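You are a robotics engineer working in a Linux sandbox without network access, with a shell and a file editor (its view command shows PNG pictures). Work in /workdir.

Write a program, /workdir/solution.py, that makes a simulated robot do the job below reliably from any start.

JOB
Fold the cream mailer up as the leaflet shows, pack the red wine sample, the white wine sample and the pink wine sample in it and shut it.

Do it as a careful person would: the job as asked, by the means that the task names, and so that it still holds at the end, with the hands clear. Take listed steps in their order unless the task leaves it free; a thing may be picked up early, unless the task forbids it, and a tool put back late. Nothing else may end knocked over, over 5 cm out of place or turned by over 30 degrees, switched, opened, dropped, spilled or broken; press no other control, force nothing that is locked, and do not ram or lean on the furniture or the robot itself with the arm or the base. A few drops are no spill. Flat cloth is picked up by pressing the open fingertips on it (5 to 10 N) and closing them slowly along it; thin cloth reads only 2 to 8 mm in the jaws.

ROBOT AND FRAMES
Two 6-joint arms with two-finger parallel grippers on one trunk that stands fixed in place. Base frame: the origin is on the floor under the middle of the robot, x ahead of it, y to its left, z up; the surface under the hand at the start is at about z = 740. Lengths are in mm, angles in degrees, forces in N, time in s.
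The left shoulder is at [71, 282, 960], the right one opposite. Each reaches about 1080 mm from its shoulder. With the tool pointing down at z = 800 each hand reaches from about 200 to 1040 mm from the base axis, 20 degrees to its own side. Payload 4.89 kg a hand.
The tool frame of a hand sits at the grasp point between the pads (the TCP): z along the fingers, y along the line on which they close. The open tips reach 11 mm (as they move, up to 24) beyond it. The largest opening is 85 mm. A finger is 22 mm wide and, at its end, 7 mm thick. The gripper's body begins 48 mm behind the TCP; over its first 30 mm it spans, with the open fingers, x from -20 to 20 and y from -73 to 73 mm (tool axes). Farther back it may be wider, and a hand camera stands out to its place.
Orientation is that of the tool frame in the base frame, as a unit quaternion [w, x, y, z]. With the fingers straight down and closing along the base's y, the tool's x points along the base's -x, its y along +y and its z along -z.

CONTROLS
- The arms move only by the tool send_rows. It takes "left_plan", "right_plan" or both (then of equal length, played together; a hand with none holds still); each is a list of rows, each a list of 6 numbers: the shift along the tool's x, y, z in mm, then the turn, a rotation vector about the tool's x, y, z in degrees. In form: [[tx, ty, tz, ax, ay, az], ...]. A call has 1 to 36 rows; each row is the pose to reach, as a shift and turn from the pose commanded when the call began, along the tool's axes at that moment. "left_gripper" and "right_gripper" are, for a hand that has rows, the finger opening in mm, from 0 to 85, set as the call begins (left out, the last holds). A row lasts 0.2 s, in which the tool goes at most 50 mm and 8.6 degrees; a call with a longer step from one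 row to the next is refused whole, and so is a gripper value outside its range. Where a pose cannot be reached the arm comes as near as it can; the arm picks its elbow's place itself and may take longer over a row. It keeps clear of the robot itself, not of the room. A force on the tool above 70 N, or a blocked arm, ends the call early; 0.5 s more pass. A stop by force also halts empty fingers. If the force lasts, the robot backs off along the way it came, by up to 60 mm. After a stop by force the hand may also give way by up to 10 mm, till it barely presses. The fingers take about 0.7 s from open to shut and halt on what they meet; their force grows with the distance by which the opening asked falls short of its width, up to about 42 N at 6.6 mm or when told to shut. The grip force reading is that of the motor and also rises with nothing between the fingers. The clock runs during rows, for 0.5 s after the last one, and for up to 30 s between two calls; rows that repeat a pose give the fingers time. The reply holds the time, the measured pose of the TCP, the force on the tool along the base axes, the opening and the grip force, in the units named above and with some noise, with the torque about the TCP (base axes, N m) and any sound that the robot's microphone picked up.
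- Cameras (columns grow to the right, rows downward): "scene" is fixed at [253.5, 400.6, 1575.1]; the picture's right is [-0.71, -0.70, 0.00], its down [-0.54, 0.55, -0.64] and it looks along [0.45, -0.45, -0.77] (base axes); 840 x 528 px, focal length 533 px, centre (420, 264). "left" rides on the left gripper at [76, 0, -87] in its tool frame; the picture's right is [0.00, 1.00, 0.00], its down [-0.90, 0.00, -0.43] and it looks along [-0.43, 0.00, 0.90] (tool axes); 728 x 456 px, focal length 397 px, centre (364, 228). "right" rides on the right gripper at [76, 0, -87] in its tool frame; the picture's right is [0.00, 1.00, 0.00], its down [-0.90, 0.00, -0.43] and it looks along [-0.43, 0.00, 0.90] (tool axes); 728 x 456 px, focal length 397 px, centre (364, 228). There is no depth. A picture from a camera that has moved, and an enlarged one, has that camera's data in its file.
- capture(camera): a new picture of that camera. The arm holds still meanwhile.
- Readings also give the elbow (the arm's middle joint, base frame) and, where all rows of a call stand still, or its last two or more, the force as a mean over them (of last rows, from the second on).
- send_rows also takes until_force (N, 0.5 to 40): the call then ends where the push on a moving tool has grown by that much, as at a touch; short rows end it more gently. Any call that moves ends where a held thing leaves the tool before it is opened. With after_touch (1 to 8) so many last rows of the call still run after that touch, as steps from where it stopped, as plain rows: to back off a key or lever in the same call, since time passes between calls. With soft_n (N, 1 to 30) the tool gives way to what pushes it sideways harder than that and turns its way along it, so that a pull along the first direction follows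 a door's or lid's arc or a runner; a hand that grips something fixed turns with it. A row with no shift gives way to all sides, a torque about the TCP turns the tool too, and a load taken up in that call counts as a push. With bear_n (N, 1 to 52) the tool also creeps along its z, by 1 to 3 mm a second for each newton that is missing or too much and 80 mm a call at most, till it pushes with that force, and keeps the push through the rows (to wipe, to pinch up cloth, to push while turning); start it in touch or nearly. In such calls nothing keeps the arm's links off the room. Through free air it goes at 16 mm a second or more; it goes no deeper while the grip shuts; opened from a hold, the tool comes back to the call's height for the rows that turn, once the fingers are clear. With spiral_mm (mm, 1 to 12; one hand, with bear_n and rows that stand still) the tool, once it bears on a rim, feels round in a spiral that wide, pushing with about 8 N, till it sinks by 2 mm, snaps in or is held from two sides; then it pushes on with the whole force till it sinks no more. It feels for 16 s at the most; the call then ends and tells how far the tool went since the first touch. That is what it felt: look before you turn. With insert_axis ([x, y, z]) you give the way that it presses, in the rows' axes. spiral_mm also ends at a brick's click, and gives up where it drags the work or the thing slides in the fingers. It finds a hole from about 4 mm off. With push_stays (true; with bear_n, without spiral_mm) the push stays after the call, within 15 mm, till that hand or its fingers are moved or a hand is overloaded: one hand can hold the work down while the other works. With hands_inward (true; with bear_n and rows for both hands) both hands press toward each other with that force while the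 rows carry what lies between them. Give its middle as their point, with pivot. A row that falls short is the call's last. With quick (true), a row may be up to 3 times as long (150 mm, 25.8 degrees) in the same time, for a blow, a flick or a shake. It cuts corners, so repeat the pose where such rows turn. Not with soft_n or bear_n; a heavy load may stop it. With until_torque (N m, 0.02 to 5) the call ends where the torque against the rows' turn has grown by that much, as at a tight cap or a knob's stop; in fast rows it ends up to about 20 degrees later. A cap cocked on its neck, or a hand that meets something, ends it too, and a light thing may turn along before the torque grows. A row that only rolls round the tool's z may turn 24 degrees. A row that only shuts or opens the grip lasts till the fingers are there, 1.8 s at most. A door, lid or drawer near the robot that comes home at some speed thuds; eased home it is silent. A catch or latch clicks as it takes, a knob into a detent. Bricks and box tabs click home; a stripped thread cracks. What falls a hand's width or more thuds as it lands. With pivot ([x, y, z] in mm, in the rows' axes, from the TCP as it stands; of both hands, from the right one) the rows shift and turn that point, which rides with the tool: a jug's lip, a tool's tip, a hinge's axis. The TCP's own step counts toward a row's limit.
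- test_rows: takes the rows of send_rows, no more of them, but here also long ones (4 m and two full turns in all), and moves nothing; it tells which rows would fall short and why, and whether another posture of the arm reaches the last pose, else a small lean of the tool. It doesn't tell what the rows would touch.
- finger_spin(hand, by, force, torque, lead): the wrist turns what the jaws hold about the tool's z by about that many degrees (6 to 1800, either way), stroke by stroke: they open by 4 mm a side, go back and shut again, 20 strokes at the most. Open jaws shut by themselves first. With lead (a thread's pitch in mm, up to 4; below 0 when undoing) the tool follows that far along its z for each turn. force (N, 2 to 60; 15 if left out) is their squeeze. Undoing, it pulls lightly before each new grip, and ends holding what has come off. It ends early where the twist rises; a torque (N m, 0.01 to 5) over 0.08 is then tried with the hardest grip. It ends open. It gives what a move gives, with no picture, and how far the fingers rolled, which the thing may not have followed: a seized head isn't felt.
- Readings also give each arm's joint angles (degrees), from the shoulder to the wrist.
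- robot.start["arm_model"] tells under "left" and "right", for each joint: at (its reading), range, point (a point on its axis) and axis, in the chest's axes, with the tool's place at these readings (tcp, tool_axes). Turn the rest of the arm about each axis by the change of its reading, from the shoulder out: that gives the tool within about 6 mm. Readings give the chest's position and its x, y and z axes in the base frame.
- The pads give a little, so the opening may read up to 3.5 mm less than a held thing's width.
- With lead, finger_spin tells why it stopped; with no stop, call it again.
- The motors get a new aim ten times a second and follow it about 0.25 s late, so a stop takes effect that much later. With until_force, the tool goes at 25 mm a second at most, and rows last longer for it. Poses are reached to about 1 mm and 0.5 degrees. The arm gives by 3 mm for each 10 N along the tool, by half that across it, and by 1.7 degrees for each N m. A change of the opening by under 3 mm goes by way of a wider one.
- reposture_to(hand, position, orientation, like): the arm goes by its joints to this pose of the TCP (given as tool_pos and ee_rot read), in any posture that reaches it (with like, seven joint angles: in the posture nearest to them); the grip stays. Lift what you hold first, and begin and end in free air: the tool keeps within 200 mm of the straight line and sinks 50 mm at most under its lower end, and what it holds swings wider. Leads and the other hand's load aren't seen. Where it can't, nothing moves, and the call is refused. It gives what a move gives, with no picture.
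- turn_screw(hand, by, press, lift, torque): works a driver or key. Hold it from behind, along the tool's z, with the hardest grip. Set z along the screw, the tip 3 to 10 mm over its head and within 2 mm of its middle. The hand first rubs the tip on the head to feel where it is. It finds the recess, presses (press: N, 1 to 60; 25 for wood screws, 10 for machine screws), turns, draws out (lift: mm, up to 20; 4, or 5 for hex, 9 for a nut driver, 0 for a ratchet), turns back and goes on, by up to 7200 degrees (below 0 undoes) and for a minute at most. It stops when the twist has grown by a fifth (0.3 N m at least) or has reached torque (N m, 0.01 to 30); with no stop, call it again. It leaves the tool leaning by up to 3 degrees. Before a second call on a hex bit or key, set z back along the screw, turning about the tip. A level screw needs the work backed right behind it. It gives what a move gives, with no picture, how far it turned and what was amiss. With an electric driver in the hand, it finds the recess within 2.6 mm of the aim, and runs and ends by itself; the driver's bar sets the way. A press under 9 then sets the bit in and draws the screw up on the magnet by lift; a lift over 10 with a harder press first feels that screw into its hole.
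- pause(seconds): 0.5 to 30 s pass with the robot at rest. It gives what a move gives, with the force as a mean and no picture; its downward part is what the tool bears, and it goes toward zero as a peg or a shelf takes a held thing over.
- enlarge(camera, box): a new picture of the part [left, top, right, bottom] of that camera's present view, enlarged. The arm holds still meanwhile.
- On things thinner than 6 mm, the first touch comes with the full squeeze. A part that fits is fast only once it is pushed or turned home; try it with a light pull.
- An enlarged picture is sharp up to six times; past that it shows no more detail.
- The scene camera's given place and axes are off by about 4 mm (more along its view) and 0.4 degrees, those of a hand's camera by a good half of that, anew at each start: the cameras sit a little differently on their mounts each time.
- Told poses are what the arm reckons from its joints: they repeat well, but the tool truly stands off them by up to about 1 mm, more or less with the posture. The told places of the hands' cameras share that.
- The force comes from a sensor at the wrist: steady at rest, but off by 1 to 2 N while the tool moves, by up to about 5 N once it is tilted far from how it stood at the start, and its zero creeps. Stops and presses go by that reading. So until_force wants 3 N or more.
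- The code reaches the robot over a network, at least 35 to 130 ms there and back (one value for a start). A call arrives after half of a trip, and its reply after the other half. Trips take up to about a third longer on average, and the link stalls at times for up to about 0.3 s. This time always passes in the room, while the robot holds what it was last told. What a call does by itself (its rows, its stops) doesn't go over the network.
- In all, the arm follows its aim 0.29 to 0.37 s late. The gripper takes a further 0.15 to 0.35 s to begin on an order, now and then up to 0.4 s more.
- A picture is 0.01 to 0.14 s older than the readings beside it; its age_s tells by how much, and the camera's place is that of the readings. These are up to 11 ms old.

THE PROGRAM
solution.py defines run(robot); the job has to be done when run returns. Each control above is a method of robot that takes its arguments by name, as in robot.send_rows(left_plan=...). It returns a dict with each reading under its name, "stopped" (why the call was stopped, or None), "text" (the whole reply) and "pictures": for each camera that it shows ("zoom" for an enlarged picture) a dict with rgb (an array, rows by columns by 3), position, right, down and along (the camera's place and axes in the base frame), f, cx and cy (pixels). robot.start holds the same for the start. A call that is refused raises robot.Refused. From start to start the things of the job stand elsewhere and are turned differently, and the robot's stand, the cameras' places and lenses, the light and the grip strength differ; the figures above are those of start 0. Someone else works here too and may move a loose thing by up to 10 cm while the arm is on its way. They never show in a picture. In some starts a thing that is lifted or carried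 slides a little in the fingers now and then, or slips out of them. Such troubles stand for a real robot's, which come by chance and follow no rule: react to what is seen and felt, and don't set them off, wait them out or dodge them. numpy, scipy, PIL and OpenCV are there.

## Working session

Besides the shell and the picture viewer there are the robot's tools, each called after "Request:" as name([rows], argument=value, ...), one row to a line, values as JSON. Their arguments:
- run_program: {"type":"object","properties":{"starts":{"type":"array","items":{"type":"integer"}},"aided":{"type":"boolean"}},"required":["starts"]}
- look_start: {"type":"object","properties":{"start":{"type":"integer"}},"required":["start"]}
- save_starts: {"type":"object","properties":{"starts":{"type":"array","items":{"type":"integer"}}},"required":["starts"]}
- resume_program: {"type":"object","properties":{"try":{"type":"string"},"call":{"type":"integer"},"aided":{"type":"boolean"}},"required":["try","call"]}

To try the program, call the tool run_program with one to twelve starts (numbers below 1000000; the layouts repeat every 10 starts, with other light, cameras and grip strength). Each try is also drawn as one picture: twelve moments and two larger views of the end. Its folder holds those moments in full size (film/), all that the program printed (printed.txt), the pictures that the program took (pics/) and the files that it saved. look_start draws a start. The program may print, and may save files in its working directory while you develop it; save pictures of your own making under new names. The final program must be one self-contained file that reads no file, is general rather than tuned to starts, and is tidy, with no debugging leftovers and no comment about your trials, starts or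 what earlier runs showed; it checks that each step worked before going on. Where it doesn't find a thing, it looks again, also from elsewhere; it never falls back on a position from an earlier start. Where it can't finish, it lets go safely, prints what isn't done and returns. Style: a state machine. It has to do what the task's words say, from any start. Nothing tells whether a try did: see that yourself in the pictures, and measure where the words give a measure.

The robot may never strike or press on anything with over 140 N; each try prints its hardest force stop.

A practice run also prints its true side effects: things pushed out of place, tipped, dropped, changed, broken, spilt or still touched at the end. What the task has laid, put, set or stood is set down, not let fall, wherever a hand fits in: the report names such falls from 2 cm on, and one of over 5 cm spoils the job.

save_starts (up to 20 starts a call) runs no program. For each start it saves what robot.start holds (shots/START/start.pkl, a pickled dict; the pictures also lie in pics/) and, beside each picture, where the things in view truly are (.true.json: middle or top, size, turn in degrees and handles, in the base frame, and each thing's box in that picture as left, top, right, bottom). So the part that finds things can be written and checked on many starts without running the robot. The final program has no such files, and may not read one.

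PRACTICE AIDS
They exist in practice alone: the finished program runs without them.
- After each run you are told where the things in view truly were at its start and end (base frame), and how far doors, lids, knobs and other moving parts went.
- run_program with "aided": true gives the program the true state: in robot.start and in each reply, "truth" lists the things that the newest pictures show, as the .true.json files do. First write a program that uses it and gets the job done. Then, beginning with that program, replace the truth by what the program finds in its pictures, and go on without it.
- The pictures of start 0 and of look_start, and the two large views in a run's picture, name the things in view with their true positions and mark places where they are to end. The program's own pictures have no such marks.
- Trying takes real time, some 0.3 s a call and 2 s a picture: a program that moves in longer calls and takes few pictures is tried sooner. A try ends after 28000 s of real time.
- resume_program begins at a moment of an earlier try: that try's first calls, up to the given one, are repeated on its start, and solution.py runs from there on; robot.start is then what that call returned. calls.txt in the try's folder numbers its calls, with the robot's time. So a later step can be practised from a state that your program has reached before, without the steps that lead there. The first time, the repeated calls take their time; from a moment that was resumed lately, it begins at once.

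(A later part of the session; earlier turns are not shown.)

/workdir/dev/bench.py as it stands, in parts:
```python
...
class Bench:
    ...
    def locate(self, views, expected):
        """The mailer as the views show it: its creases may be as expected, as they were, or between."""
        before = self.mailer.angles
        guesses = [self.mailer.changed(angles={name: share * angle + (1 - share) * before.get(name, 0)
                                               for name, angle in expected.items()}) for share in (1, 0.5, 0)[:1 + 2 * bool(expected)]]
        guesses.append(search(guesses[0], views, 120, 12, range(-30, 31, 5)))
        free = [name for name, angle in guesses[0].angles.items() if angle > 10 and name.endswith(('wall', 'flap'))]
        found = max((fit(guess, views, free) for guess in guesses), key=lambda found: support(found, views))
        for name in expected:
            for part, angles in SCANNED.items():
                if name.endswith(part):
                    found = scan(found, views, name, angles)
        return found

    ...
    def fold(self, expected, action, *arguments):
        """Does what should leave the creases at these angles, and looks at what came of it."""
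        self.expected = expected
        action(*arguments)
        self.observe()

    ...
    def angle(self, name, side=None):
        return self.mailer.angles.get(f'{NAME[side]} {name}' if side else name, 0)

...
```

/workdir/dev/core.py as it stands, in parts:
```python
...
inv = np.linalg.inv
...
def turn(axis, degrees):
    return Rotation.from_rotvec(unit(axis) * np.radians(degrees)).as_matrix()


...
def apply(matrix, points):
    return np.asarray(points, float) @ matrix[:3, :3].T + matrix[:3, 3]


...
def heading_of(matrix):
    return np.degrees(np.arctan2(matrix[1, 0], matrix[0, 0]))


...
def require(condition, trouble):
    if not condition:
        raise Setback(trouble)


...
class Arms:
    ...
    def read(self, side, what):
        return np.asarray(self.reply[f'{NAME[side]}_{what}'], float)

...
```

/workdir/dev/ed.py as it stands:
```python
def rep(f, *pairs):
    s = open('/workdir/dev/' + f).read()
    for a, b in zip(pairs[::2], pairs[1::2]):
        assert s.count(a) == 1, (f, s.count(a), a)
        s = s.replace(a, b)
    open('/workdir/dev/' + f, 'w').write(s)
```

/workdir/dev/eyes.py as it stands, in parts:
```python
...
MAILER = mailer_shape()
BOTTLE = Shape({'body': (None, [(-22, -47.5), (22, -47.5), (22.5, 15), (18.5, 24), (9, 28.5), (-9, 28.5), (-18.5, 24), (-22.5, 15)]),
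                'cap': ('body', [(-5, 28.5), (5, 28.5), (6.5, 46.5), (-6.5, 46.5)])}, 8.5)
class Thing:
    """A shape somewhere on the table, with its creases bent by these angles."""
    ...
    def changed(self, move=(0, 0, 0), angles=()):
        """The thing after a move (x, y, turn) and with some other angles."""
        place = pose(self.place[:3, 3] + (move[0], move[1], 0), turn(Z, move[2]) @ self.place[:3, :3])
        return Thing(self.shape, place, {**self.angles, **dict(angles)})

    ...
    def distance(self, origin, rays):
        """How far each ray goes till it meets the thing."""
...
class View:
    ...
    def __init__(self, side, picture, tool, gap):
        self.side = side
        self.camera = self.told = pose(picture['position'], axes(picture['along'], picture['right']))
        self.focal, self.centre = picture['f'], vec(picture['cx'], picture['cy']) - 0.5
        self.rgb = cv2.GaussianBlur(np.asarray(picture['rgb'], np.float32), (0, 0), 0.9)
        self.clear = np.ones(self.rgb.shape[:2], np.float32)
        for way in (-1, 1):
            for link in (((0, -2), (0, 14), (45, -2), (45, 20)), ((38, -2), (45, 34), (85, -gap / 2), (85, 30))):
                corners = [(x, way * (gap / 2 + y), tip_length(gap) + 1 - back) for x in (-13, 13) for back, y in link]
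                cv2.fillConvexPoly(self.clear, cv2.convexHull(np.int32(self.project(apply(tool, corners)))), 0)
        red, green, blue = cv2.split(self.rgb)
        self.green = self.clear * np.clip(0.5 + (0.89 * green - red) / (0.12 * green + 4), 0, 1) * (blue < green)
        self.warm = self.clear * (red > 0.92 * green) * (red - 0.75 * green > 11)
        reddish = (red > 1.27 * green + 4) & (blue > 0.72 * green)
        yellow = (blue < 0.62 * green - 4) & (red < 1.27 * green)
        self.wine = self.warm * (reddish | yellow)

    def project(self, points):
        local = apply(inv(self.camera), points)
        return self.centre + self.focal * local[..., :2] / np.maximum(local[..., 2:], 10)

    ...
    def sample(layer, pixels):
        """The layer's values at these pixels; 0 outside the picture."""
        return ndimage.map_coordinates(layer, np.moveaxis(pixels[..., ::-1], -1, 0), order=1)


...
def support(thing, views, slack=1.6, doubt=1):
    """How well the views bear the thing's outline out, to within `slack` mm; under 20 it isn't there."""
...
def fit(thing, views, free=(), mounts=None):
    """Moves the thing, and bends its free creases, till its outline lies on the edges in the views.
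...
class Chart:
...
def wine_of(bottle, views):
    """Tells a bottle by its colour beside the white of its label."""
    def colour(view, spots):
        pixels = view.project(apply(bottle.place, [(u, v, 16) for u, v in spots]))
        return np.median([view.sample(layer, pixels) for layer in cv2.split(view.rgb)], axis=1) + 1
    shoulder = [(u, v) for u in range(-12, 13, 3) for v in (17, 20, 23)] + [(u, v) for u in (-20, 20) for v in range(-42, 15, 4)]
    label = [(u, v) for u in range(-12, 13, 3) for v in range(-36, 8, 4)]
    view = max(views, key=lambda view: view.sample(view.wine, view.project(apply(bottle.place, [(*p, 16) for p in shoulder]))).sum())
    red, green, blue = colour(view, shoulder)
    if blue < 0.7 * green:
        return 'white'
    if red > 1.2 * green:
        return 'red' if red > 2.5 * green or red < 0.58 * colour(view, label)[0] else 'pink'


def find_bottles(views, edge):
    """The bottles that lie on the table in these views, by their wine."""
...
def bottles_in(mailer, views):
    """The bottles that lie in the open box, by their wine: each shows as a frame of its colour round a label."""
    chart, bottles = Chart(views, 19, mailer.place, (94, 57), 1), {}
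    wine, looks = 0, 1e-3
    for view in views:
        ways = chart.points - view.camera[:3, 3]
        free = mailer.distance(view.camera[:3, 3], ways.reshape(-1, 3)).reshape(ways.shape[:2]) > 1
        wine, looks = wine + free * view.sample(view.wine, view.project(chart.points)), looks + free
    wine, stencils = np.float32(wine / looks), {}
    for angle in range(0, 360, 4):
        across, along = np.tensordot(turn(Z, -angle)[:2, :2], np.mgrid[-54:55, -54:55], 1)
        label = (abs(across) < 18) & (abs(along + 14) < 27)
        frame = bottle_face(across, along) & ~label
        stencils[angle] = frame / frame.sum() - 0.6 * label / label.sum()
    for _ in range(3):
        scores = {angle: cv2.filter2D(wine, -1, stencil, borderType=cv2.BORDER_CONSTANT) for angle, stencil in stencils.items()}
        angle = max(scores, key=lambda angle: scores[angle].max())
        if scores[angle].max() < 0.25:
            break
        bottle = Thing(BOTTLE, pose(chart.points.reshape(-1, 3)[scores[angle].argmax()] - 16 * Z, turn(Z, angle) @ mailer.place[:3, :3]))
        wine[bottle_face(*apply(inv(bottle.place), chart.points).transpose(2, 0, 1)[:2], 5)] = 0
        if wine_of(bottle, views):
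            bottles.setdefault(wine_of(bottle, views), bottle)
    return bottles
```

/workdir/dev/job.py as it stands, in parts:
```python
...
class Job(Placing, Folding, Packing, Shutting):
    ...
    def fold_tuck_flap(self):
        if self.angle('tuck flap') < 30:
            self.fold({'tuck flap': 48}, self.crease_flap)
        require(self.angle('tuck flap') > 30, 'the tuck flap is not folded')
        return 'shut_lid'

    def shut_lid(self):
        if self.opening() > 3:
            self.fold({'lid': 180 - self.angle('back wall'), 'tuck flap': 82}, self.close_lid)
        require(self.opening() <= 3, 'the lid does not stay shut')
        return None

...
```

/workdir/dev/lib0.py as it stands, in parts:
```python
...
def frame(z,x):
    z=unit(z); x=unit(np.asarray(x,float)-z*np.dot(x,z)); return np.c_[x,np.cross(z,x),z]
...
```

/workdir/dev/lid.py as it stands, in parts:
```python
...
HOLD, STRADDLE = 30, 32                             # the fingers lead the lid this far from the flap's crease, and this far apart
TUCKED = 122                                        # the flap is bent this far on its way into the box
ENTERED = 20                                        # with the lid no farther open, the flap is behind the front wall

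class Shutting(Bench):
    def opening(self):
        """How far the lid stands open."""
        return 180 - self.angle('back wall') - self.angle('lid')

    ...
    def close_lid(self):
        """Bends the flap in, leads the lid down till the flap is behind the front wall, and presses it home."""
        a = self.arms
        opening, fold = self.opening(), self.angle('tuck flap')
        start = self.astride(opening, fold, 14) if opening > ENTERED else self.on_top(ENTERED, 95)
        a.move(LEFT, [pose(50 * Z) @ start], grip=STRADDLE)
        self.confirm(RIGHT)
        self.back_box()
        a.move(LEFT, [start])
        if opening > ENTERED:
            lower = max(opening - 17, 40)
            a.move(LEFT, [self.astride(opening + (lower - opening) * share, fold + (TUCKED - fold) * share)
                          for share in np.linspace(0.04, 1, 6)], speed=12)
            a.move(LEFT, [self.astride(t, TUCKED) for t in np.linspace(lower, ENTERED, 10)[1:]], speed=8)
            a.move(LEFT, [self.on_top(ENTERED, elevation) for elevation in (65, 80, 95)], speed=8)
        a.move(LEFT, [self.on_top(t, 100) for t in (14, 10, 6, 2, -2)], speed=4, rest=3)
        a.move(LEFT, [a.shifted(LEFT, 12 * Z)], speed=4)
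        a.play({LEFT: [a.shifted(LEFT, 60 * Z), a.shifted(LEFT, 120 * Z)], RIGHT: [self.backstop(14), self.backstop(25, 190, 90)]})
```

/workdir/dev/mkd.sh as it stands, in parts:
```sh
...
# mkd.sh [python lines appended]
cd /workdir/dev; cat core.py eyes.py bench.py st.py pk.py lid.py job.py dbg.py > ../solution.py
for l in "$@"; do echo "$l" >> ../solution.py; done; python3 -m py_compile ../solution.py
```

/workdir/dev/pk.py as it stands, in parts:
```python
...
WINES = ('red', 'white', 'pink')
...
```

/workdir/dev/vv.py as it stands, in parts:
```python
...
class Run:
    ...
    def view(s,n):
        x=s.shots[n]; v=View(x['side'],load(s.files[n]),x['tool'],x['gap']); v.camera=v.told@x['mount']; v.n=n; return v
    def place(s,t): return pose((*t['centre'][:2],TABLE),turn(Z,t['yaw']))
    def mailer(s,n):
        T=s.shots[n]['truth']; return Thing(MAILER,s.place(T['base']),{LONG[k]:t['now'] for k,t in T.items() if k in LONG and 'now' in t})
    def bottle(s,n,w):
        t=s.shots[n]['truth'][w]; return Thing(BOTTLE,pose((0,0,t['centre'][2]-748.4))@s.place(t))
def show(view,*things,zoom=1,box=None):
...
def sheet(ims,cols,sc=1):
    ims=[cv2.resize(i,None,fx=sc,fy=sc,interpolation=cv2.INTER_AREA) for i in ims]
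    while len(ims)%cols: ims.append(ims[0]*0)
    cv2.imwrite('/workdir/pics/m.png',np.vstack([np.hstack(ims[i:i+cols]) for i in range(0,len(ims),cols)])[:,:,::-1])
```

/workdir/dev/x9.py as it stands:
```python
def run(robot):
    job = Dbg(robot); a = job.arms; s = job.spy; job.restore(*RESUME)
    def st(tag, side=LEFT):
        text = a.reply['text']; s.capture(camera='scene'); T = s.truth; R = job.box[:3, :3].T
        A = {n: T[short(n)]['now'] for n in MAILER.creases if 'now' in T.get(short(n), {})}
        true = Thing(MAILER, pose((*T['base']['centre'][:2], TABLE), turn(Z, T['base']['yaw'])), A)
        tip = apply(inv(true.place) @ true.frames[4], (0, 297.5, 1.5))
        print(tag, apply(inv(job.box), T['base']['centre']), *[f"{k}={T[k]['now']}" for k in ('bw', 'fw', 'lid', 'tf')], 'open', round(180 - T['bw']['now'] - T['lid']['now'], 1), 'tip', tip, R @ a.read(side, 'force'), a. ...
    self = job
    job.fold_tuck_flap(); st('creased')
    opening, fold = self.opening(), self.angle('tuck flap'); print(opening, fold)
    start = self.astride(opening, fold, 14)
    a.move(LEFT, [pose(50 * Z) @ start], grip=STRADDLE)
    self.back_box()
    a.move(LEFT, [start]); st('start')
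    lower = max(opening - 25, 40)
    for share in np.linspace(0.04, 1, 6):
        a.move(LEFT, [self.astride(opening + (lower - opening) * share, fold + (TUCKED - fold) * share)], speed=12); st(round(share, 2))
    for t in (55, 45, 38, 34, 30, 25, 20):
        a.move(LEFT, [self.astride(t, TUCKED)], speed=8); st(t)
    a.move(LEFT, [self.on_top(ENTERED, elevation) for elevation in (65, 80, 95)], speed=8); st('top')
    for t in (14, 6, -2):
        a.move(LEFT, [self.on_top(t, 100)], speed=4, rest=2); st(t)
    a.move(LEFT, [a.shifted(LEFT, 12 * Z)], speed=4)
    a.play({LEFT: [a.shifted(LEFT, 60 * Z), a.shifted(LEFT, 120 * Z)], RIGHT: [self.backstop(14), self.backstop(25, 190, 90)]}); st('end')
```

View /workdir/pics/m.png

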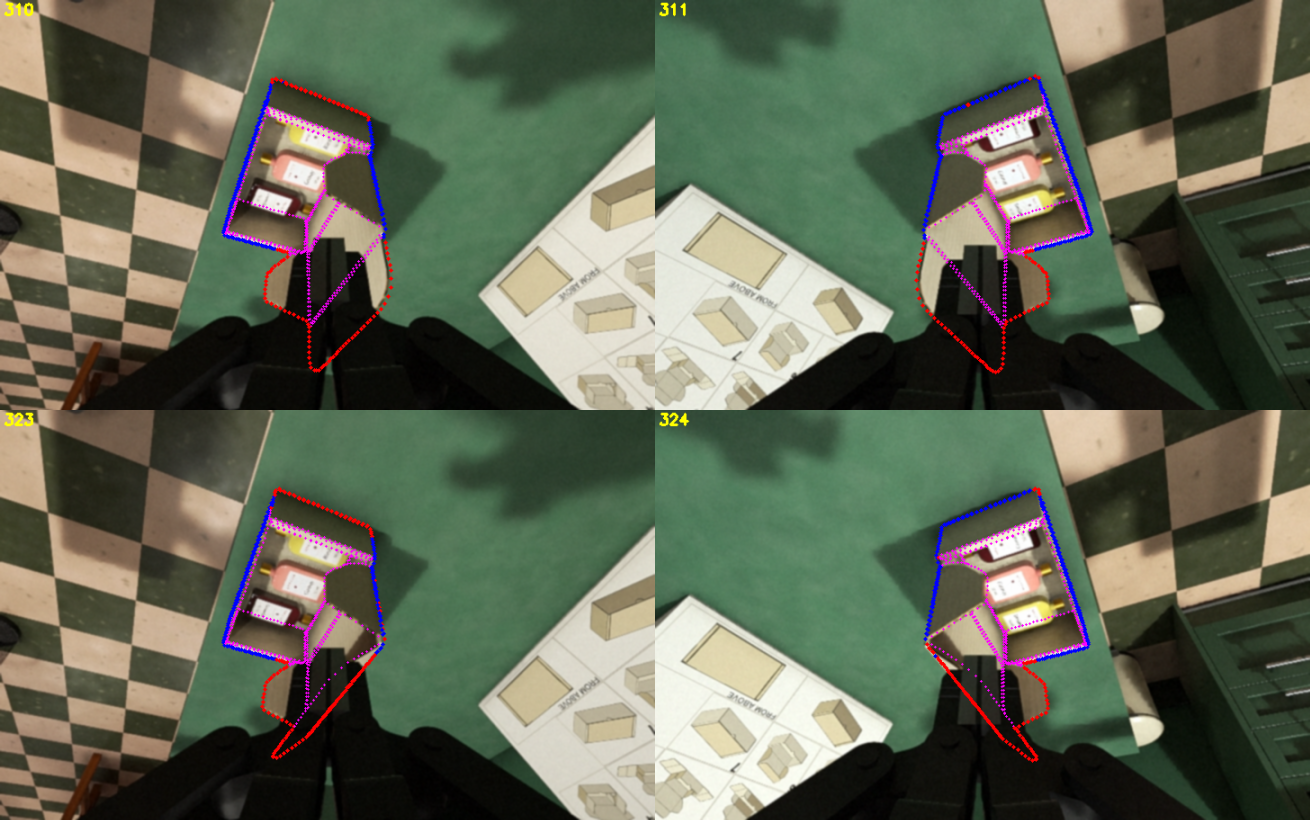

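```bash
cd /workdir/dev; python3 - <<'E'
from ed import rep
rep('lid.py','TUCKED = 122 ','TUCKED = 124 ','lower = max(opening - 17, 40)','lower = max(opening - 25, 40)',
'ENTERED = 20 ','FLAP_AT_REST = 46                                   # and springs back to this when it is free\nENTERED = 20 ',
"        opening, fold = self.opening(), self.angle('tuck flap')\n","        opening, fold = self.opening(), FLAP_AT_REST\n")
rep('bench.py',"name.endswith(('wall', 'flap'))","name.endswith('wall')")
rep('job.py','''        if self.angle('tuck flap') < 30:
            self.fold({'tuck flap': 48}, self.crease_flap)
        require(self.angle('tuck flap') > 30, 'the tuck flap is not folded')''','''        if self.angle('tuck flap') < 20:
            self.fold({'tuck flap': FLAP_AT_REST}, self.crease_flap)
        require(self.angle('tuck flap') > 20, 'the tuck flap is not folded')''',
'''        if self.opening() > 3:
            self.fold({'lid': 180 - self.angle('back wall'), 'tuck flap': 82}, self.close_lid)
''','''        if self.opening() > ENTERED:
            self.mailer = self.mailer.changed(angles={'tuck flap': FLAP_AT_REST})
        if self.opening() > 3:
            self.fold({'lid': 180 - self.angle('back wall'), 'tuck flap': 88}, self.close_lid)
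''')
E
sed -n '/== fetch_bottle/,/== fold_wings/p' ../runs/045_start27/trace.txt | sed -E 's/ (lbe|lfe|liw|rbe|rfe|riw|low|row|lwt|rwt)=[^ ]*//g' | grep -vE " (observe|overview) \|" | cut -c1-230; grep -A4 "make_room edge" ../runs/045_start27/trace.txt
```

```text
#181 == fetch_bottle (737 s real)
#184 t=341 pick | l*[-299.7    2.3  299.7] F[-1.1  0.   0. ] g0.0 | r[188.4 -30.4 309.7] F[-0.6 -1.3  0.1] g0.0 
#185 t=344 pick | l*[-270.5  248.8  108.8] F[-0.1  1.5  0.6] g66.0 | r[188.3 -30.1 309.6] F[-1.  -1.5  0. ] g0.0 
#187 t=346 pick | l*[-268.6  248.6   36.9] F[0.  0.2 1.5] g66.0 | r[188.2 -30.2 309.6] F[-0.4 -1.4  0.1] g0.0 
#188 !! SETBACK the red wine is not where it was []
#189 t=349 withdraw | l*[-252.1  245.   115.2] F[0.3 0.8 1.1] g66.0 | r[188.3 -30.3 309.7] F[-0.5 -1.5  0.1] g0.0 
#190 t=352 withdraw | l*[-253.9  135.5  282.3] F[0.6 0.5 1.1] g66.0 | r[188.1 -30.  309.4] F[-0.7 -1.4  0.3] g0.0 
#193 observe s396 0.8s box [687.6 -21.1] -89.5 err [-1.4 -0.1] 0.5 bw=86/87 fw=92/91
#193 == fetch_bottle (771 s real)
#205 observe s391 1.2s box [687.4 -20.8] -89.5 err [-1.6  0.2] 0.5 bw=86/87 fw=92/91
#208 t=378 pick | l*[-300.     3.3  299.9] F[-0.3  0.  -1. ] g0.0 | r[189.4 -32.4 309.5] F[-0.5 -1.2 -0.1] g0.0 
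#209 t=381 pick | l*[-269.4  249.5  109.5] F[-1.   0.3  1.6] g65.7 | r[189.8 -32.9 309.8] F[-0.4 -1.5  0. ] g0.0 
#211 t=383 pick | l*[-268.3  248.8   37.1] F[-0.3  0.3  0.5] g65.7 | r[189.6 -32.9 309.8] F[-0.7 -1.5 -0.3] g0.0 
#212 !! SETBACK the red wine is not where it was []
#213 t=386 withdraw | l*[-251.5  245.3  115.4] F[0.3 0.5 0.8] g65.7 | r[189.6 -32.9 309.8] F[-0.9 -1.2 -0.2] g0.0 
#214 t=388 withdraw | l*[-253.  136.  282.] F[-0.8  0.8  0.6] g65.7 | r[189.6 -32.8 309.8] F[-0.4 -1.4 -0.2] g0.0 
#217 observe s384 1.2s box [687.1 -21. ] -89.5 err [-1.9 -0. ] 0.5 bw=86/87 fw=92/91
#217 == fetch_bottle (843 s real)
#229 observe s395 1.5s box [687.3 -21. ] -89.5 err [-1.7 -0. ] 0.5 bw=86/87 fw=92/91
#232 t=415 pick | l*[-299.5    3.2  299.8] F[-0.1 -0.5  0.8] g0.0 | r[188.9 -33.5 309.4] F[-0.5 -1.   0. ] g0.0 
#233 t=418 pick | l*[-269.5  249.1  109.3] F[0.5 0.4 1.4] g66.3 | r[189.1 -33.5 309.4] F[-0.8 -1.4  0.1] g0.0 
#235 t=421 pick | l*[-269.7  249.7   37.5] F[-0.8  0.1  0.4] g66.3 | r[188.9 -33.6 309.4] F[-0.6 -1.6  0.3] g0.0 
#237 t=423 pick | l*[-268.3  248.7   31.4] F[0.2 0.7 0.5] g66.3 | r[188.9 -33.6 309.4] F[-0.8 -1.3  0.1] g0.0 
#238 t=424 pick | l*[-268.5  248.5    9.3] F[-0.5  0.   1.4] g66.3 | r[188.9 -33.5 309.4] F[-0.9 -1.   0.2] g0.0 
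#239 t=426 pick | l*[-269.4  248.7    5.2] F[ 0.2 -0.2  1.2] g45.9 | r[188.9 -33.5 309.4] F[-0.8 -1.3  0. ] g0.0 
#240 t=427 pick | l*[-269.1  249.    27.1] F[-0.2 -0.3 -0.2] g45.9 | r[188.9 -33.5 309.3] F[-0.6 -1.3 -0.1] g0.0 
#241 t=430 lay | l*[-239.8   13.2   29.8] F[ 0.   1.2 -0.3] g45.9 | r[188.9 -33.5 309.3] F[-0.5 -1.  -0.2] g0.0 
#244 t=434 lay | l*[26.5 12.4 34.1] F[-0.2  0.3  0.1] g45.9 | r[189.  -33.6 309.4] F[-0.3 -1.7 -0.3] g0.0 
#245 t=435 lay | l*[26.3 12.5 13.1] F[ 0.   0.  -0.1] g45.9 | r[188.9 -33.5 309.4] F[-0.5 -1.3 -0.2] g0.0 
#246 t=436 release | l*[26.4 12.8  8.2] F[-0.4  0.9  1.4] g45.9 | r[188.9 -33.6 309.4] F[-0.5 -1.4 -0.1] g0.0 
#247 t=438 release | l*[26.3 12.7  7.8] F[-0.6  0.4 -0.1] g50.1 | r[188.9 -33.5 309.4] F[-0.4 -1.2 -0.1] g0.0 
#248 t=439 lay | l*[26.3 12.8 34.9] F[ 0.1  0.8 -0.3] g50.1 | r[188.9 -33.5 309.3] F[-0.6 -1.2 -0.4] g0.0 
#249 t=441 nudge | l*[-15.8  12.5  29.4] F[-0.4  0.8 -0.2] g0.0 | r[188.8 -33.5 309.3] F[-0.8 -1.5 -0.3] g0.0 
#250 t=442 nudge | l*[-15.7  12.8   7.8] F[ 0.2 -0.   0. ] g0.0 | r[188.9 -33.5 309.4] F[-0.7 -1.3  0. ] g0.0 
#251 t=444 nudge | l*[26.6 12.7  7.5] F[-0.5  0.3 -0.5] g0.0 | r[188.9 -33.5 309.4] F[-0.8 -1.3  0.1] g0.0 
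#252 t=446 nudge | l*[18.3 12.7 39.5] F[-0.3  0.2  0. ] g0.0 | r[188.9 -33.5 309.3] F[-0.6 -1.5  0.4] g0.0 
#253 t=448 leave_box | l*[-150.2   -4.5  199.6] F[-0.3  1.  -0.5] g0.0 | r[188.9 -33.4 309.2] F[-0.7 -1.1 -0.1] g0.0 
#256 observe s393 0.8s box [687.4 -21. ] -89.5 err [-1.6 -0. ] 0.5 bw=86/87 fw=93/91
#256 == fetch_bottle (951 s real)
#256 == stow_bottle (952 s real)
#256   seen [('red', array([61.,  4.]), 180)]
#256   truth [('red', array([62.,  6., 11.]), 179)]
#256 == fetch_bottle (953 s real)
#259 t=457 pick | l*[-299.5    2.7  300.1] F[ 0.3  0.1 -0.3] g0.0 | r[189.  -33.5 309.3] F[-0.8 -1.5  0. ] g0.0 
#260 t=459 pick | l*[-448.8   75.6  109.4] F[-0.8 -0.5  0.4] g66.0 | r[188.9 -32.7 309.8] F[-0.5 -1.2 -0.2] g0.0 
#262 t=462 pick | l*[-448.7   76.8   37.2] F[-0.3  0.6  0. ] g66.0 | r[189.2 -32.8 309.9] F[-0.4 -1.4  0.1] g0.0 
#264 t=464 pick | l*[-448.4   74.8   31.1] F[-0.1  0.1 -0.2] g66.0 | r[189.2 -32.9 309.9] F[-0.5 -1.2 -0.1] g0.0 
#265 t=465 pick | l*[-448.1   74.9    9.5] F[-0.3 -0.1  0.4] g66.0 | r[189.2 -32.9 309.9] F[-0.6 -1.3 -0.2] g0.0 
#266 t=467 pick | l*[-448.1   75.7    5.5] F[ 0.3 -0.1  0.6] g45.9 | r[189.2 -32.9 309.9] F[-0.7 -1.3 -0.1] g0.0 
#267 t=468 pick | l*[-448.2   75.7   27. ] F[ 0.   0.7 -1.5] g45.9 | r[189.1 -32.8 309.8] F[-0.7 -1.1 -0.5] g0.0 
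#268 t=471 lay | l*[-239.6   13.1   29.7] F[ 0.   0.2 -0.6] g45.9 | r[189.2 -32.9 309.9] F[-0.4 -1.2 -0.3] g0.0 
#271 t=474 lay | l*[-25.7  13.3  34.8] F[-0.2  0.6 -0.7] g45.9 | r[189.2 -32.9 310. ] F[-0.5 -1.1  0.3] g0.0 
#272 t=475 lay | l*[-25.7  13.2  13.2] F[ 0.7  0.4 -0.5] g45.9 | r[189.2 -32.9 309.9] F[-0.7 -1.4  0.1] g0.0 
#273 t=476 release | l*[-25.7  13.5   8.3] F[-0.2  0.8  1.3] g45.9 | r[189.2 -32.9 309.9] F[-0.7 -1.4  0.1] g0.0 
#274 t=478 release | l*[-25.6  13.3   8.2] F[-0.5 -0.1  0.3] g50.1 | r[189.2 -32.9 309.9] F[-0.7 -1.1  0. ] g0.0 
#275 t=480 lay | l*[-25.9  13.5  34.7] F[-0.5  0.3 -0.5] g50.1 | r[189.2 -32.9 309.9] F[-0.6 -1.3  0.2] g0.0 
#276 t=481 nudge | l*[16.1 12.9 29.8] F[-0.6  1.3  0.5] g0.0 | r[189.6 -33.1 309.9] F[-0.6 -1.5  0.2] g0.0 
#277 t=483 nudge | l*[16.2 12.9  7.9] F[-0.6  0.1  0. ] g0.0 | r[189.2 -33.  309.9] F[-0.4 -1.7  0.4] g0.0 
#278 t=485 nudge | l*[-27.   13.3   7.5] F[ 0.5  0.2 -0.1] g0.0 | r[189.1 -32.9 309.9] F[-0.5 -1.5 -0.4] g0.0 
#279 t=486 nudge | l*[-18.1  12.5  39.4] F[ 0.2 -0.  -1.1] g0.0 | r[189.2 -32.9 309.9] F[-0.4 -1.4  0.1] g0.0 
#280 t=488 leave_box | l*[-150.1   -5.1  199.6] F[ 0.3  0.1 -0.3] g0.0 | r[189.2 -32.9 309.8] F[-0.6 -1.2 -0.2] g0.0 
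#283 observe s389 1.3s box [687.4 -20.9] -89.4 err [-1.6  0.1] 0.6 bw=86/87 fw=93/91
#283 == fetch_bottle (1019 s real)
#283 == stow_bottle (1020 s real)
#283   seen [('white', array([-65.,   7.]), 176), ('red', array([61.,  4.]), 180)]
#283   truth [('red', array([62.1,  6. , 11. ]), 179), ('white', array([-62.8,   9.2,  11. ]), 176)]
#283 == fetch_bottle (1022 s real)
#286 t=499 pick | l[-189.8  -28.   310. ] F[-0.3 -0.2 -1.3] g0.0 | r*[299.7  -5.3 299.4] F[-0.1 -0.5  0.3] g0.0 
#287 t=501 pick | l[-189.8  -27.9  309.9] F[-1.6 -0.3 -1.3] g0.0 | r*[376.8  82.8 109.5] F[ 0.1 -0.5  0.2] g66.3 
#289 t=504 pick | l[-189.8  -27.9  310. ] F[ 0.2  0.2 -1.6] g0.0 | r*[377.6  85.2  37.5] F[-0.1 -0.4  0.1] g66.3 
#291 t=507 pick | l[-189.8  -28.   310. ] F[-0.2 -0.3 -1.3] g0.0 | r*[377.7  85.3  31.5] F[-0.4 -0.3  0.3] g66.3 
#292 t=508 pick | l[-189.8  -28.   310. ] F[ 0.1  0.2 -1.3] g0.0 | r*[377.7  85.1   9.5] F[-0.1 -0.3  0.1] g66.3 
#293 t=510 pick | l[-189.8  -28.   309.9] F[-0.5  0.4 -1.7] g0.0 | r*[377.7  86.    5.4] F[ 0.2 -0.6  0.1] g45.9 
#294 t=511 pick | l[-189.7  -27.8  309.9] F[-0.6  0.  -1.8] g0.0 | r*[377.6  86.   26.7] F[-0.2 -0.7 -0.9] g45.9 
#295 t=514 lay | l[-189.9  -28.   309.9] F[-0.1  0.1 -1.9] g0.0 | r*[239.   -5.5  30. ] F[-0.  -0.5 -1. ] g45.9 
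#298 t=517 lay | l[-189.9  -28.1  310. ] F[ 0.2  0.1 -1.3] g0.0 | r*[-1.5 -5.5 34.4] F[-0.  -0.6 -0.6] g45.9 
#299 t=518 lay | l[-189.8  -27.9  309.9] F[-0.4  0.4 -1.3] g0.0 | r*[-1.  -5.2 13.2] F[-0.4 -0.5 -0.8] g45.9 
#300 t=519 release | l[-189.8  -28.   310. ] F[-0.2  0.3 -1.3] g0.0 | r*[-1.2 -5.2  8.3] F[-0.2  0.   1. ] g45.9 
#301 t=521 release | l[-189.8  -28.   309.9] F[-1.1  0.3 -1.8] g0.0 | r*[-1.2 -5.5  8.7] F[-0.2 -0.7 -0.1] g50.1 
#302 t=522 lay | l[-189.8  -27.9  309.9] F[-0.7  0.3 -2.1] g0.0 | r*[-1.  -5.6 35.1] F[-0.2 -0.3 -0.3] g50.1 
#303 t=525 leave_box | l[-189.6  -27.8  310. ] F[ 0.5  0.5 -1.1] g0.0 | r*[149.6  -6.5 202.8] F[-0.  -0.6 -0.6] g50.1 
#306 observe s385 1.0s box [687.2 -21.1] -89.5 err [-1.8 -0.1] 0.5 bw=86/87 fw=93/91
#306 == fetch_bottle (1083 s real)
#306 == stow_bottle (1084 s real)
#307 t=533 enter_box | l[-190.2  -27.7  309.8] F[-0.5  0.3 -1.6] g0.0 | r*[-0.8 -5.5 99.8] F[-0.2 -0.7 -0.3] g0.0 
#309 t=535 drag | l[-190.1  -27.8  309.9] F[-0.5  0.4 -1.2] g0.0 | r*[ -2.4 -12.1  45.5] F[-0.  -0.2  0.2] g0.0 
#310 t=537 drag | l[-190.1  -27.7  309.8] F[ 0.   0.5 -2.1] g0.0 | r*[ -2.5 -11.7  19.4] F[-0.  -0.6  1.1] g0.0 ["stopped in row 1 (right hand): the force on the tool changed by as much as was asked; the commanded pose now lies on
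#311 t=539 drag | l[-190.2  -27.9  310. ] F[-0.2  0.  -1.9] g0.0 | r*[ 1.  12.7 19.3] F[ 0.9 -4.1  8.4] g0.0 
#312 t=541 drag | l[-190.1  -27.6  309.8] F[-0.3  0.2 -1.5] g0.0 | r*[  0.8  12.9 109.7] F[ 0.3 -0.4 -0.2] g0.0 
#313 t=543 leave_box | l[-190.1  -27.6  309.7] F[-0.1  1.2 -1.7] g0.0 | r*[150.5  -3.6 199.8] F[-0.4 -0.8 -0.2] g0.0 
#316 observe s389 0.9s box [694.5 -20.9] -88.8 err [-1.5  0.1] 0.2 bw=86/87 fw=94/91
#316   seen [('white', array([-67.,   7.]), 176), ('red', array([63.,  4.]), 180), ('pink', array([-3., 12.]), 4)]
#316   truth [('red', array([64.3,  6.1, 11. ]), 181), ('white', array([-65.7,   8.9,  11. ]), 174), ('pink', array([-0.6, 11.5, 11. ]), 2)]
#316 == stow_bottle (1116 s real)
#316   seen [('white', array([-67.,   7.]), 176), ('red', array([63.,  4.]), 180), ('pink', array([-3., 12.]), 4)]
#316   truth [('red', array([64.3,  6.1, 11. ]), 181), ('white', array([-65.7,   8.9,  11. ]), 174), ('pink', array([-0.6, 11.5, 11. ]), 2)]
#316 == fold_wings (1117 s real)
#23 make_room edge 605.5 lane -20 box [739.  -10.8] -75.3 err [-1.   1.2] -0.3
#23   white [750.9 426.6] 102 ('err', array([-2.1, -0.4]), 0)
#23   red [932.3 243.3] 167 ('err', array([-0.7,  0.3]), 0)
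#23   pink [ 788. -400.] -90 ('err', array([ 2., -1.]), -1)
#23 == place_blank (78 s real)
```

```bash
cd /workdir/dev; cat > t.py <<'E'
exec(open('/workdir/dev/vv.py').read())
R=Run('045_start27')
ims=[]
for n in (188,212,236):
    v=R.view(n); B=find_bottles([v],R.edge); t=R.bottle(n,'red'); f=fit(t,[v])
    print(n,{w:(b.place[:2,3],round(heading_of(b.place)),support(b,[v])) for w,b in B.items()},'true',t.place[:2,3],support(t,[v]),support(f,[v]),wine_of(f,[v]))
    ims.append(show(v,t))
v=R.view(188); ims.append(np.uint8(np.dstack([v.wine,v.green,v.warm])*255))
l=[l for l in R.log if l['views'][0]==305][0]; V=[R.view(n) for n in l['views']]; m=Thing(MAILER,*l['found']); S=bottles_in(m,V)
for w,b in S.items(): print(w,(inv(m.place)@b.place)[:2,3],heading_of(inv(m.place)@b.place),apply(inv(m.place),l['truth'][w]['centre']),l['truth'][w]['yaw']-heading_of(m.place))
ims+=[show(v,*S.values()) for v in V]
sheet(ims,2,0.9)
E
python3 t.py
```

```text
188 {'white': (array([932.3, 241. ]), 168, np.int64(35))} true [933. 243.] 36 36 white
212 {'white': (array([931.9, 241.1]), 167, np.int64(31))} true [933. 243.] 35 32 white
236 {'red': (array([932. , 241.4]), 167, np.int64(37))} true [933. 243.] 37 38 red
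white [-69.   8.] 172.0 [-66.    9.4  11. ] 173.45168313036402
red [63.  4.] 180.0 [64.   6.2 11. ] 180.45168313036402
pink [ -2. -21.] 176.0 [-1.   3.8 11. ] 0.4516831303640032
```

View /workdir/pics/m.png

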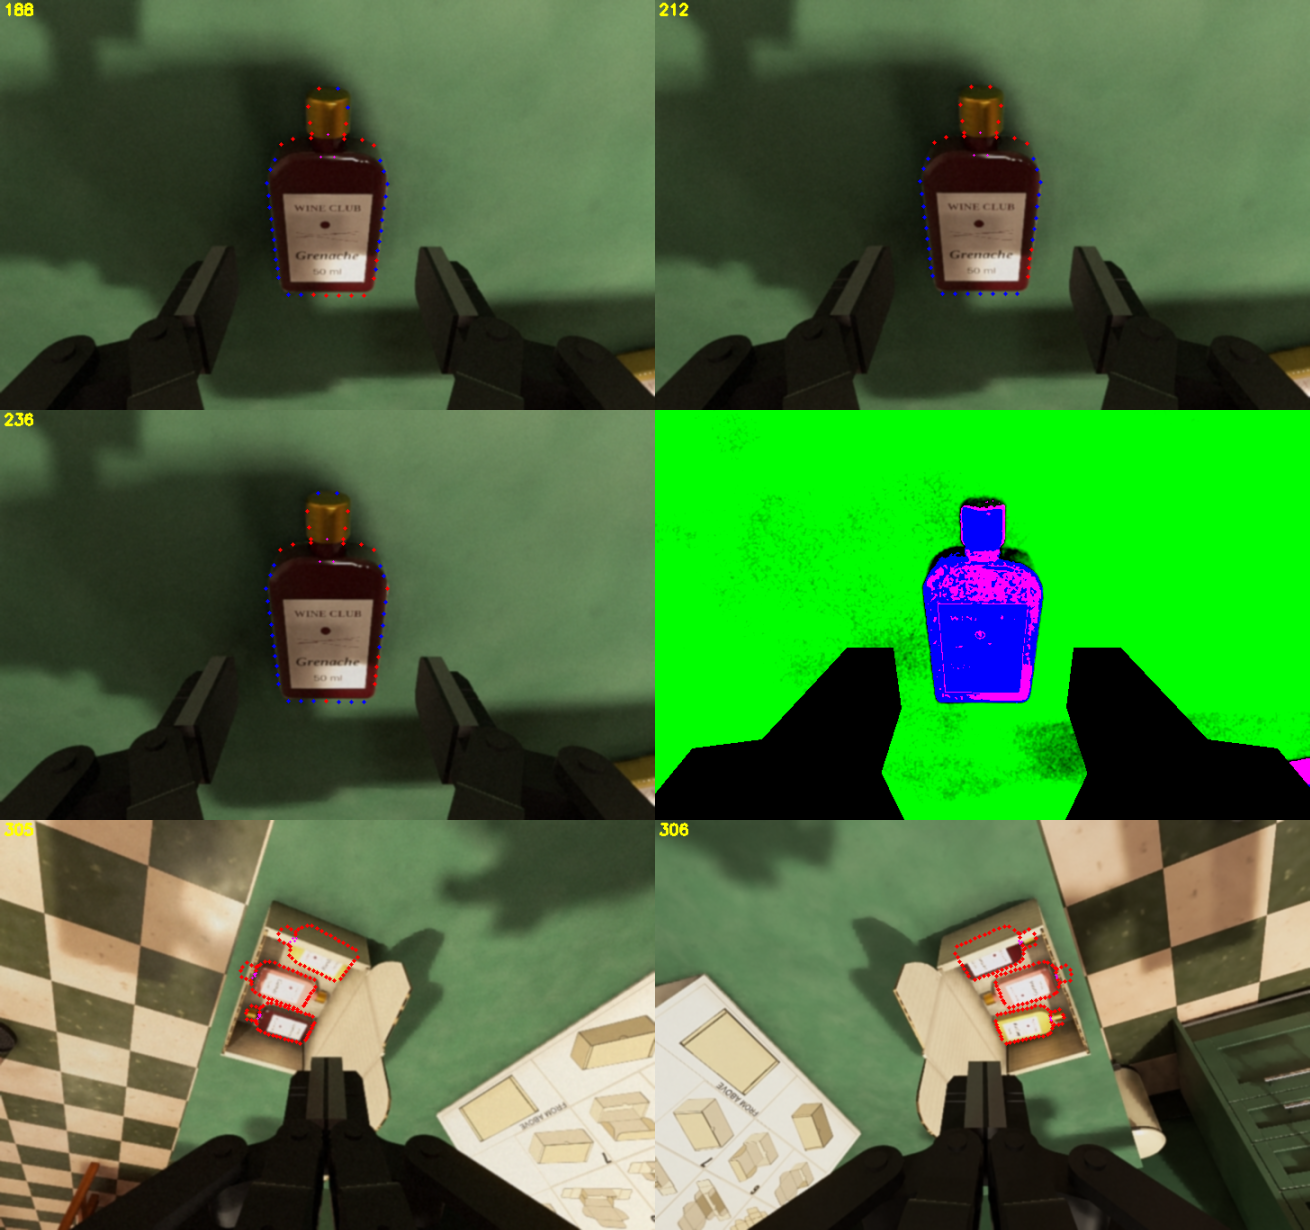

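```bash
cd /workdir/dev; cat > t.py <<'E'
exec(open('/workdir/dev/vv.py').read())
import os
from multiprocessing import Pool
shoulder = [(u, v) for u in range(-12, 13, 3) for v in (17, 20, 23)] + [(u, v) for u in (-20, 20) for v in range(-42, 15, 4)]
label = [(u, v) for u in range(-12, 13, 3) for v in range(-36, 8, 4)]
def one(name):
    out=[]
    try: R=Run(name)
    except Exception as e: return out
    for n,x in R.shots.items():
        if x['who'] not in('pick','<listcomp>','overview','observe','slid'): continue
        if n not in R.files: continue
        cam=apply(x['tool'],(76,0,-87)); v=None
        for w in WINES:
            if w not in x['truth']: continue
            inbox=x['truth'][w]['centre'][2]>750
            if x['who']!='pick' and not inbox and n>12: continue
            b=R.bottle(n,w); v=v or R.view(n)
            P=apply(b.place,[(*p,16) for p in shoulder+label]); px=v.project(P)
            if not ((abs(px-v.centre)<v.centre-4).all() and v.sample(v.clear,px).min()>.5): continue
            if inbox:
                if x['truth'][w]['centre'][2]>753 or x['mailer'][1].get('lid',0)>5: continue
                m=R.mailer(n)
                if m.angles.get('lid',0)>5 or (m.distance(v.camera[:3,3],P-v.camera[:3,3])<1).mean()>.1: continue
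            else:
                b=fit(b,[v])
                if support(b,[v])<12: continue
            col=lambda S:np.median([v.sample(l,v.project(apply(b.place,[(*p,16) for p in S]))) for l in cv2.split(v.rgb)],axis=1)+1
            out.append((name,n,w,'box' if inbox else x['who'],col(shoulder),col(label),wine_of(b,[v])))
    return out
if __name__=='__main__':
    names=[os.path.basename(os.path.dirname(p)) for p in sorted(glob.glob('/workdir/runs/*/log.pkl'))]
    D=sum(Pool(2).map(one,names),[]); pickle.dump(D,open('/tmp/col.pkl','wb')); print(len(names),len(D))
    for w in WINES:
        for k in('pick','box','<listcomp>','overview'):
            S=[d for d in D if d[2]==w and d[3]==k]
            if not S: continue
            c=np.array([d[4] for d in S]); l=np.array([d[5] for d in S]); q=lambda a:np.round(np.percentile(a,[0,5,50,95,100]),2).tolist()
            print(w,k,len(S),'wrong',sum(d[6]!=w for d in S),'\n   r/g',q(c[:,0]/c[:,1]),'b/g',q(c[:,2]/c[:,1]),'\n   rel r/g',q(c[:,0]/c[:,1]/l[:,0]*l[:,1]),'rel b/g',q(c[:,2]/c[:,1]/l[:,2]*l[:,1]),'\n   g/label',q(c[:,1]/l[:,1]),'r/label',q(c[:,0]/l[:,0]))
E
time python3 t.py
```

```text
45 490
red pick 61 wrong 2 
   r/g [1.61, 1.79, 2.99, 4.31, 4.33] b/g [0.67, 0.73, 0.93, 1.09, 1.2] 
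   rel r/g [1.38, 1.48, 2.54, 4.15, 4.25] rel b/g [0.83, 0.86, 1.04, 1.19, 1.28] 
   g/label [0.07, 0.08, 0.12, 0.35, 0.4] r/label [0.22, 0.28, 0.35, 0.53, 0.57]
red box 72 wrong 0 
   r/g [1.31, 1.7, 2.25, 2.93, 3.06] b/g [0.71, 0.77, 0.88, 0.99, 1.08] 
   rel r/g [1.25, 1.66, 2.2, 2.79, 2.91] rel b/g [0.74, 0.81, 0.92, 1.03, 1.09] 
   g/label [0.12, 0.12, 0.16, 0.23, 0.4] r/label [0.32, 0.33, 0.35, 0.44, 0.5]
red overview 36 wrong 3 
   r/g [1.19, 1.66, 2.31, 3.8, 3.93] b/g [0.63, 0.7, 0.86, 1.13, 1.27] 
   rel r/g [1.16, 1.57, 2.26, 3.62, 3.78] rel b/g [0.75, 0.76, 0.9, 1.14, 1.25] 
   g/label [0.07, 0.08, 0.15, 0.26, 0.29] r/label [0.24, 0.26, 0.33, 0.42, 0.45]
white pick 48 wrong 0 
   r/g [1.06, 1.08, 1.2, 1.31, 1.4] b/g [0.34, 0.36, 0.42, 0.5, 0.51] 
   rel r/g [1.0, 1.01, 1.06, 1.11, 1.14] rel b/g [0.41, 0.42, 0.45, 0.57, 0.59] 
   g/label [0.64, 0.67, 0.91, 1.26, 1.43] r/label [0.73, 0.75, 0.97, 1.31, 1.43]
white box 62 wrong 0 
   r/g [1.04, 1.05, 1.09, 1.16, 1.17] b/g [0.41, 0.42, 0.47, 0.54, 0.55] 
   rel r/g [1.04, 1.05, 1.06, 1.08, 1.09] rel b/g [0.45, 0.46, 0.5, 0.55, 0.56] 
   g/label [0.8, 0.83, 0.87, 0.93, 0.95] r/label [0.86, 0.88, 0.92, 0.99, 1.0]
white overview 32 wrong 0 
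   r/g [1.05, 1.06, 1.11, 1.29, 1.36] b/g [0.4, 0.41, 0.47, 0.53, 0.55] 
   rel r/g [0.94, 0.99, 1.05, 1.11, 1.14] rel b/g [0.44, 0.44, 0.5, 0.58, 0.59] 
   g/label [0.69, 0.74, 0.92, 1.13, 1.25] r/label [0.78, 0.81, 0.97, 1.14, 1.17]
pink pick 44 wrong 0 
   r/g [1.24, 1.34, 1.66, 1.9, 2.06] b/g [0.77, 0.78, 0.88, 0.93, 0.95] 
   rel r/g [1.24, 1.32, 1.58, 1.79, 1.86] rel b/g [0.83, 0.86, 0.9, 0.93, 0.94] 
   g/label [0.34, 0.41, 0.62, 0.82, 0.83] r/label [0.62, 0.72, 0.97, 1.17, 1.25]
pink box 94 wrong 0 
   r/g [1.25, 1.28, 1.44, 1.58, 1.62] b/g [0.78, 0.8, 0.86, 0.89, 0.91] 
   rel r/g [1.24, 1.27, 1.41, 1.54, 1.61] rel b/g [0.84, 0.85, 0.87, 0.91, 0.92] 
   g/label [0.56, 0.61, 0.69, 0.79, 0.81] r/label [0.9, 0.94, 0.97, 1.0, 1.01]
pink overview 39 wrong 0 
   r/g [1.26, 1.27, 1.48, 2.01, 2.01] b/g [0.76, 0.78, 0.86, 0.9, 0.93] 
   rel r/g [1.25, 1.27, 1.44, 1.76, 1.83] rel b/g [0.85, 0.85, 0.88, 0.92, 0.92] 
   g/label [0.46, 0.5, 0.67, 0.79, 0.81] r/label [0.83, 0.85, 0.97, 1.01, 1.03]
real	0m21.230s
user	0m29.224s
sys	0m9.115s
```

```bash
cd /workdir/dev; python3 - <<'E'
from ed import rep
rep('eyes.py','''    red, green, blue = colour(view, shoulder)
    if blue < 0.7 * green:
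        return 'white'
    if red > 1.2 * green:
        return 'red' if red > 2.5 * green or red < 0.58 * colour(view, label)[0] else 'pink'
''','''    red, green, blue = colour(view, shoulder) / colour(view, label)
    if blue < 0.67 * green:
        return 'white'
    if red > 1.12 * green:
        return 'red' if red > 2.2 * green or red < 0.59 else 'pink'
''','reddish = (red > 1.27 * green + 4) & (blue > 0.72 * green)','reddish = (red > 1.27 * green + 4) & (blue > 0.72 * green) | (red > 2 * green + 4) & (blue > 0.5 * green)',
'''    wine, stencils = np.float32(wine / looks), {}
''','''    wine, stencils, fitting = np.float32(wine / looks), {}, {}
    cells = apply(inv(mailer.place), chart.points)[..., :2]
''','''        stencils[angle] = frame / frame.sum() - 0.6 * label / label.sum()
''','''        stencils[angle] = frame / frame.sum() - 0.6 * label / label.sum()
        rim = (BOTTLE.rim @ turn(Z, angle).T)[:, :2]
        fitting[angle] = ((cells + rim.min(0) > (-99, -62)) & (cells + rim.max(0) < (99, 62))).all(-1)
''','''        scores = {angle: cv2.filter2D(wine, -1, stencil, borderType=cv2.BORDER_CONSTANT) for angle, stencil in stencils.items()}
''','''        scores = {angle: fitting[angle] * cv2.filter2D(wine, -1, stencil, borderType=cv2.BORDER_CONSTANT)
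                  for angle, stencil in stencils.items()}
''')
E
cp t.py col.py; python3 t.py | grep wrong; cat eb.py
```

```text
red pick 61 wrong 0 
red box 72 wrong 0 
red overview 36 wrong 0 
white pick 48 wrong 0 
white box 62 wrong 0 
white overview 32 wrong 0 
pink pick 44 wrong 0 
pink box 94 wrong 0 
pink overview 39 wrong 0 
from vv import *
from multiprocessing import Pool
def err(b,t): return f"{b.place[:2,3]-t['centre'][:2]}{(heading_of(b.place)-t['yaw']+180)%360-180:.0f}"
def one(a):
    run,kind,ns=a; R=Run(run); V=[R.view(n) for n in ns]; T=R.shots[ns[-1]]['truth']; t0=time.time()
    if kind=='box':
        l=[l for l in R.log if l['views']==ns][0]; m=Thing(MAILER,R.place(T['base']),l['found'][1]) if '029' in run else Thing(MAILER,*l['found']); B=bottles_in(m,V)
        want=[w for w in('red','white','pink') if w in T and T[w]['centre'][2]>750]
    else:
        B=find_bottles(V,R.edge); want=[w for w in('red','white','pink') if w in T and T[w]['centre'][2]<750 and (len(ns)>1 or np.linalg.norm(R.shots[ns[0]]['tool'][:2,3]-T[w]['centre'][:2])<80)]
    return f"{run[:3]}/{run[9:]} {kind} {ns[0]} {time.time()-t0:.1f}s "+' '.join(f"{w}{err(b,T[w])}"+(f" s{support(b,V)}" if kind!='box' else '') for w,b in B.items())+''.join(f' MISS {w}' for w in want if w not in B)+''.join(f' EXTRA {w}' for w in B if w not in want)
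if __name__=='__main__':
    J=[]
    for r in sys.argv[2:]:
        R=Run(r); S=R.shots
        J+=[(r,'box',l['views']) for l in R.log if len(l['views'])==2 and l['found'][1].get('right wall top')]
        J+=[(r,'pick',[n]) for n in S if S[n]['who'] in('pick','sight')]
        ov=[n for n in S if S[n]['who']=='overview']; J+=[(r,'ov',ov[i:i+6]) for i in range(0,len(ov),6)]
    print(*Pool(2).map(one,[j for j in J if j[1] in sys.argv[1]]),sep='\n')
```

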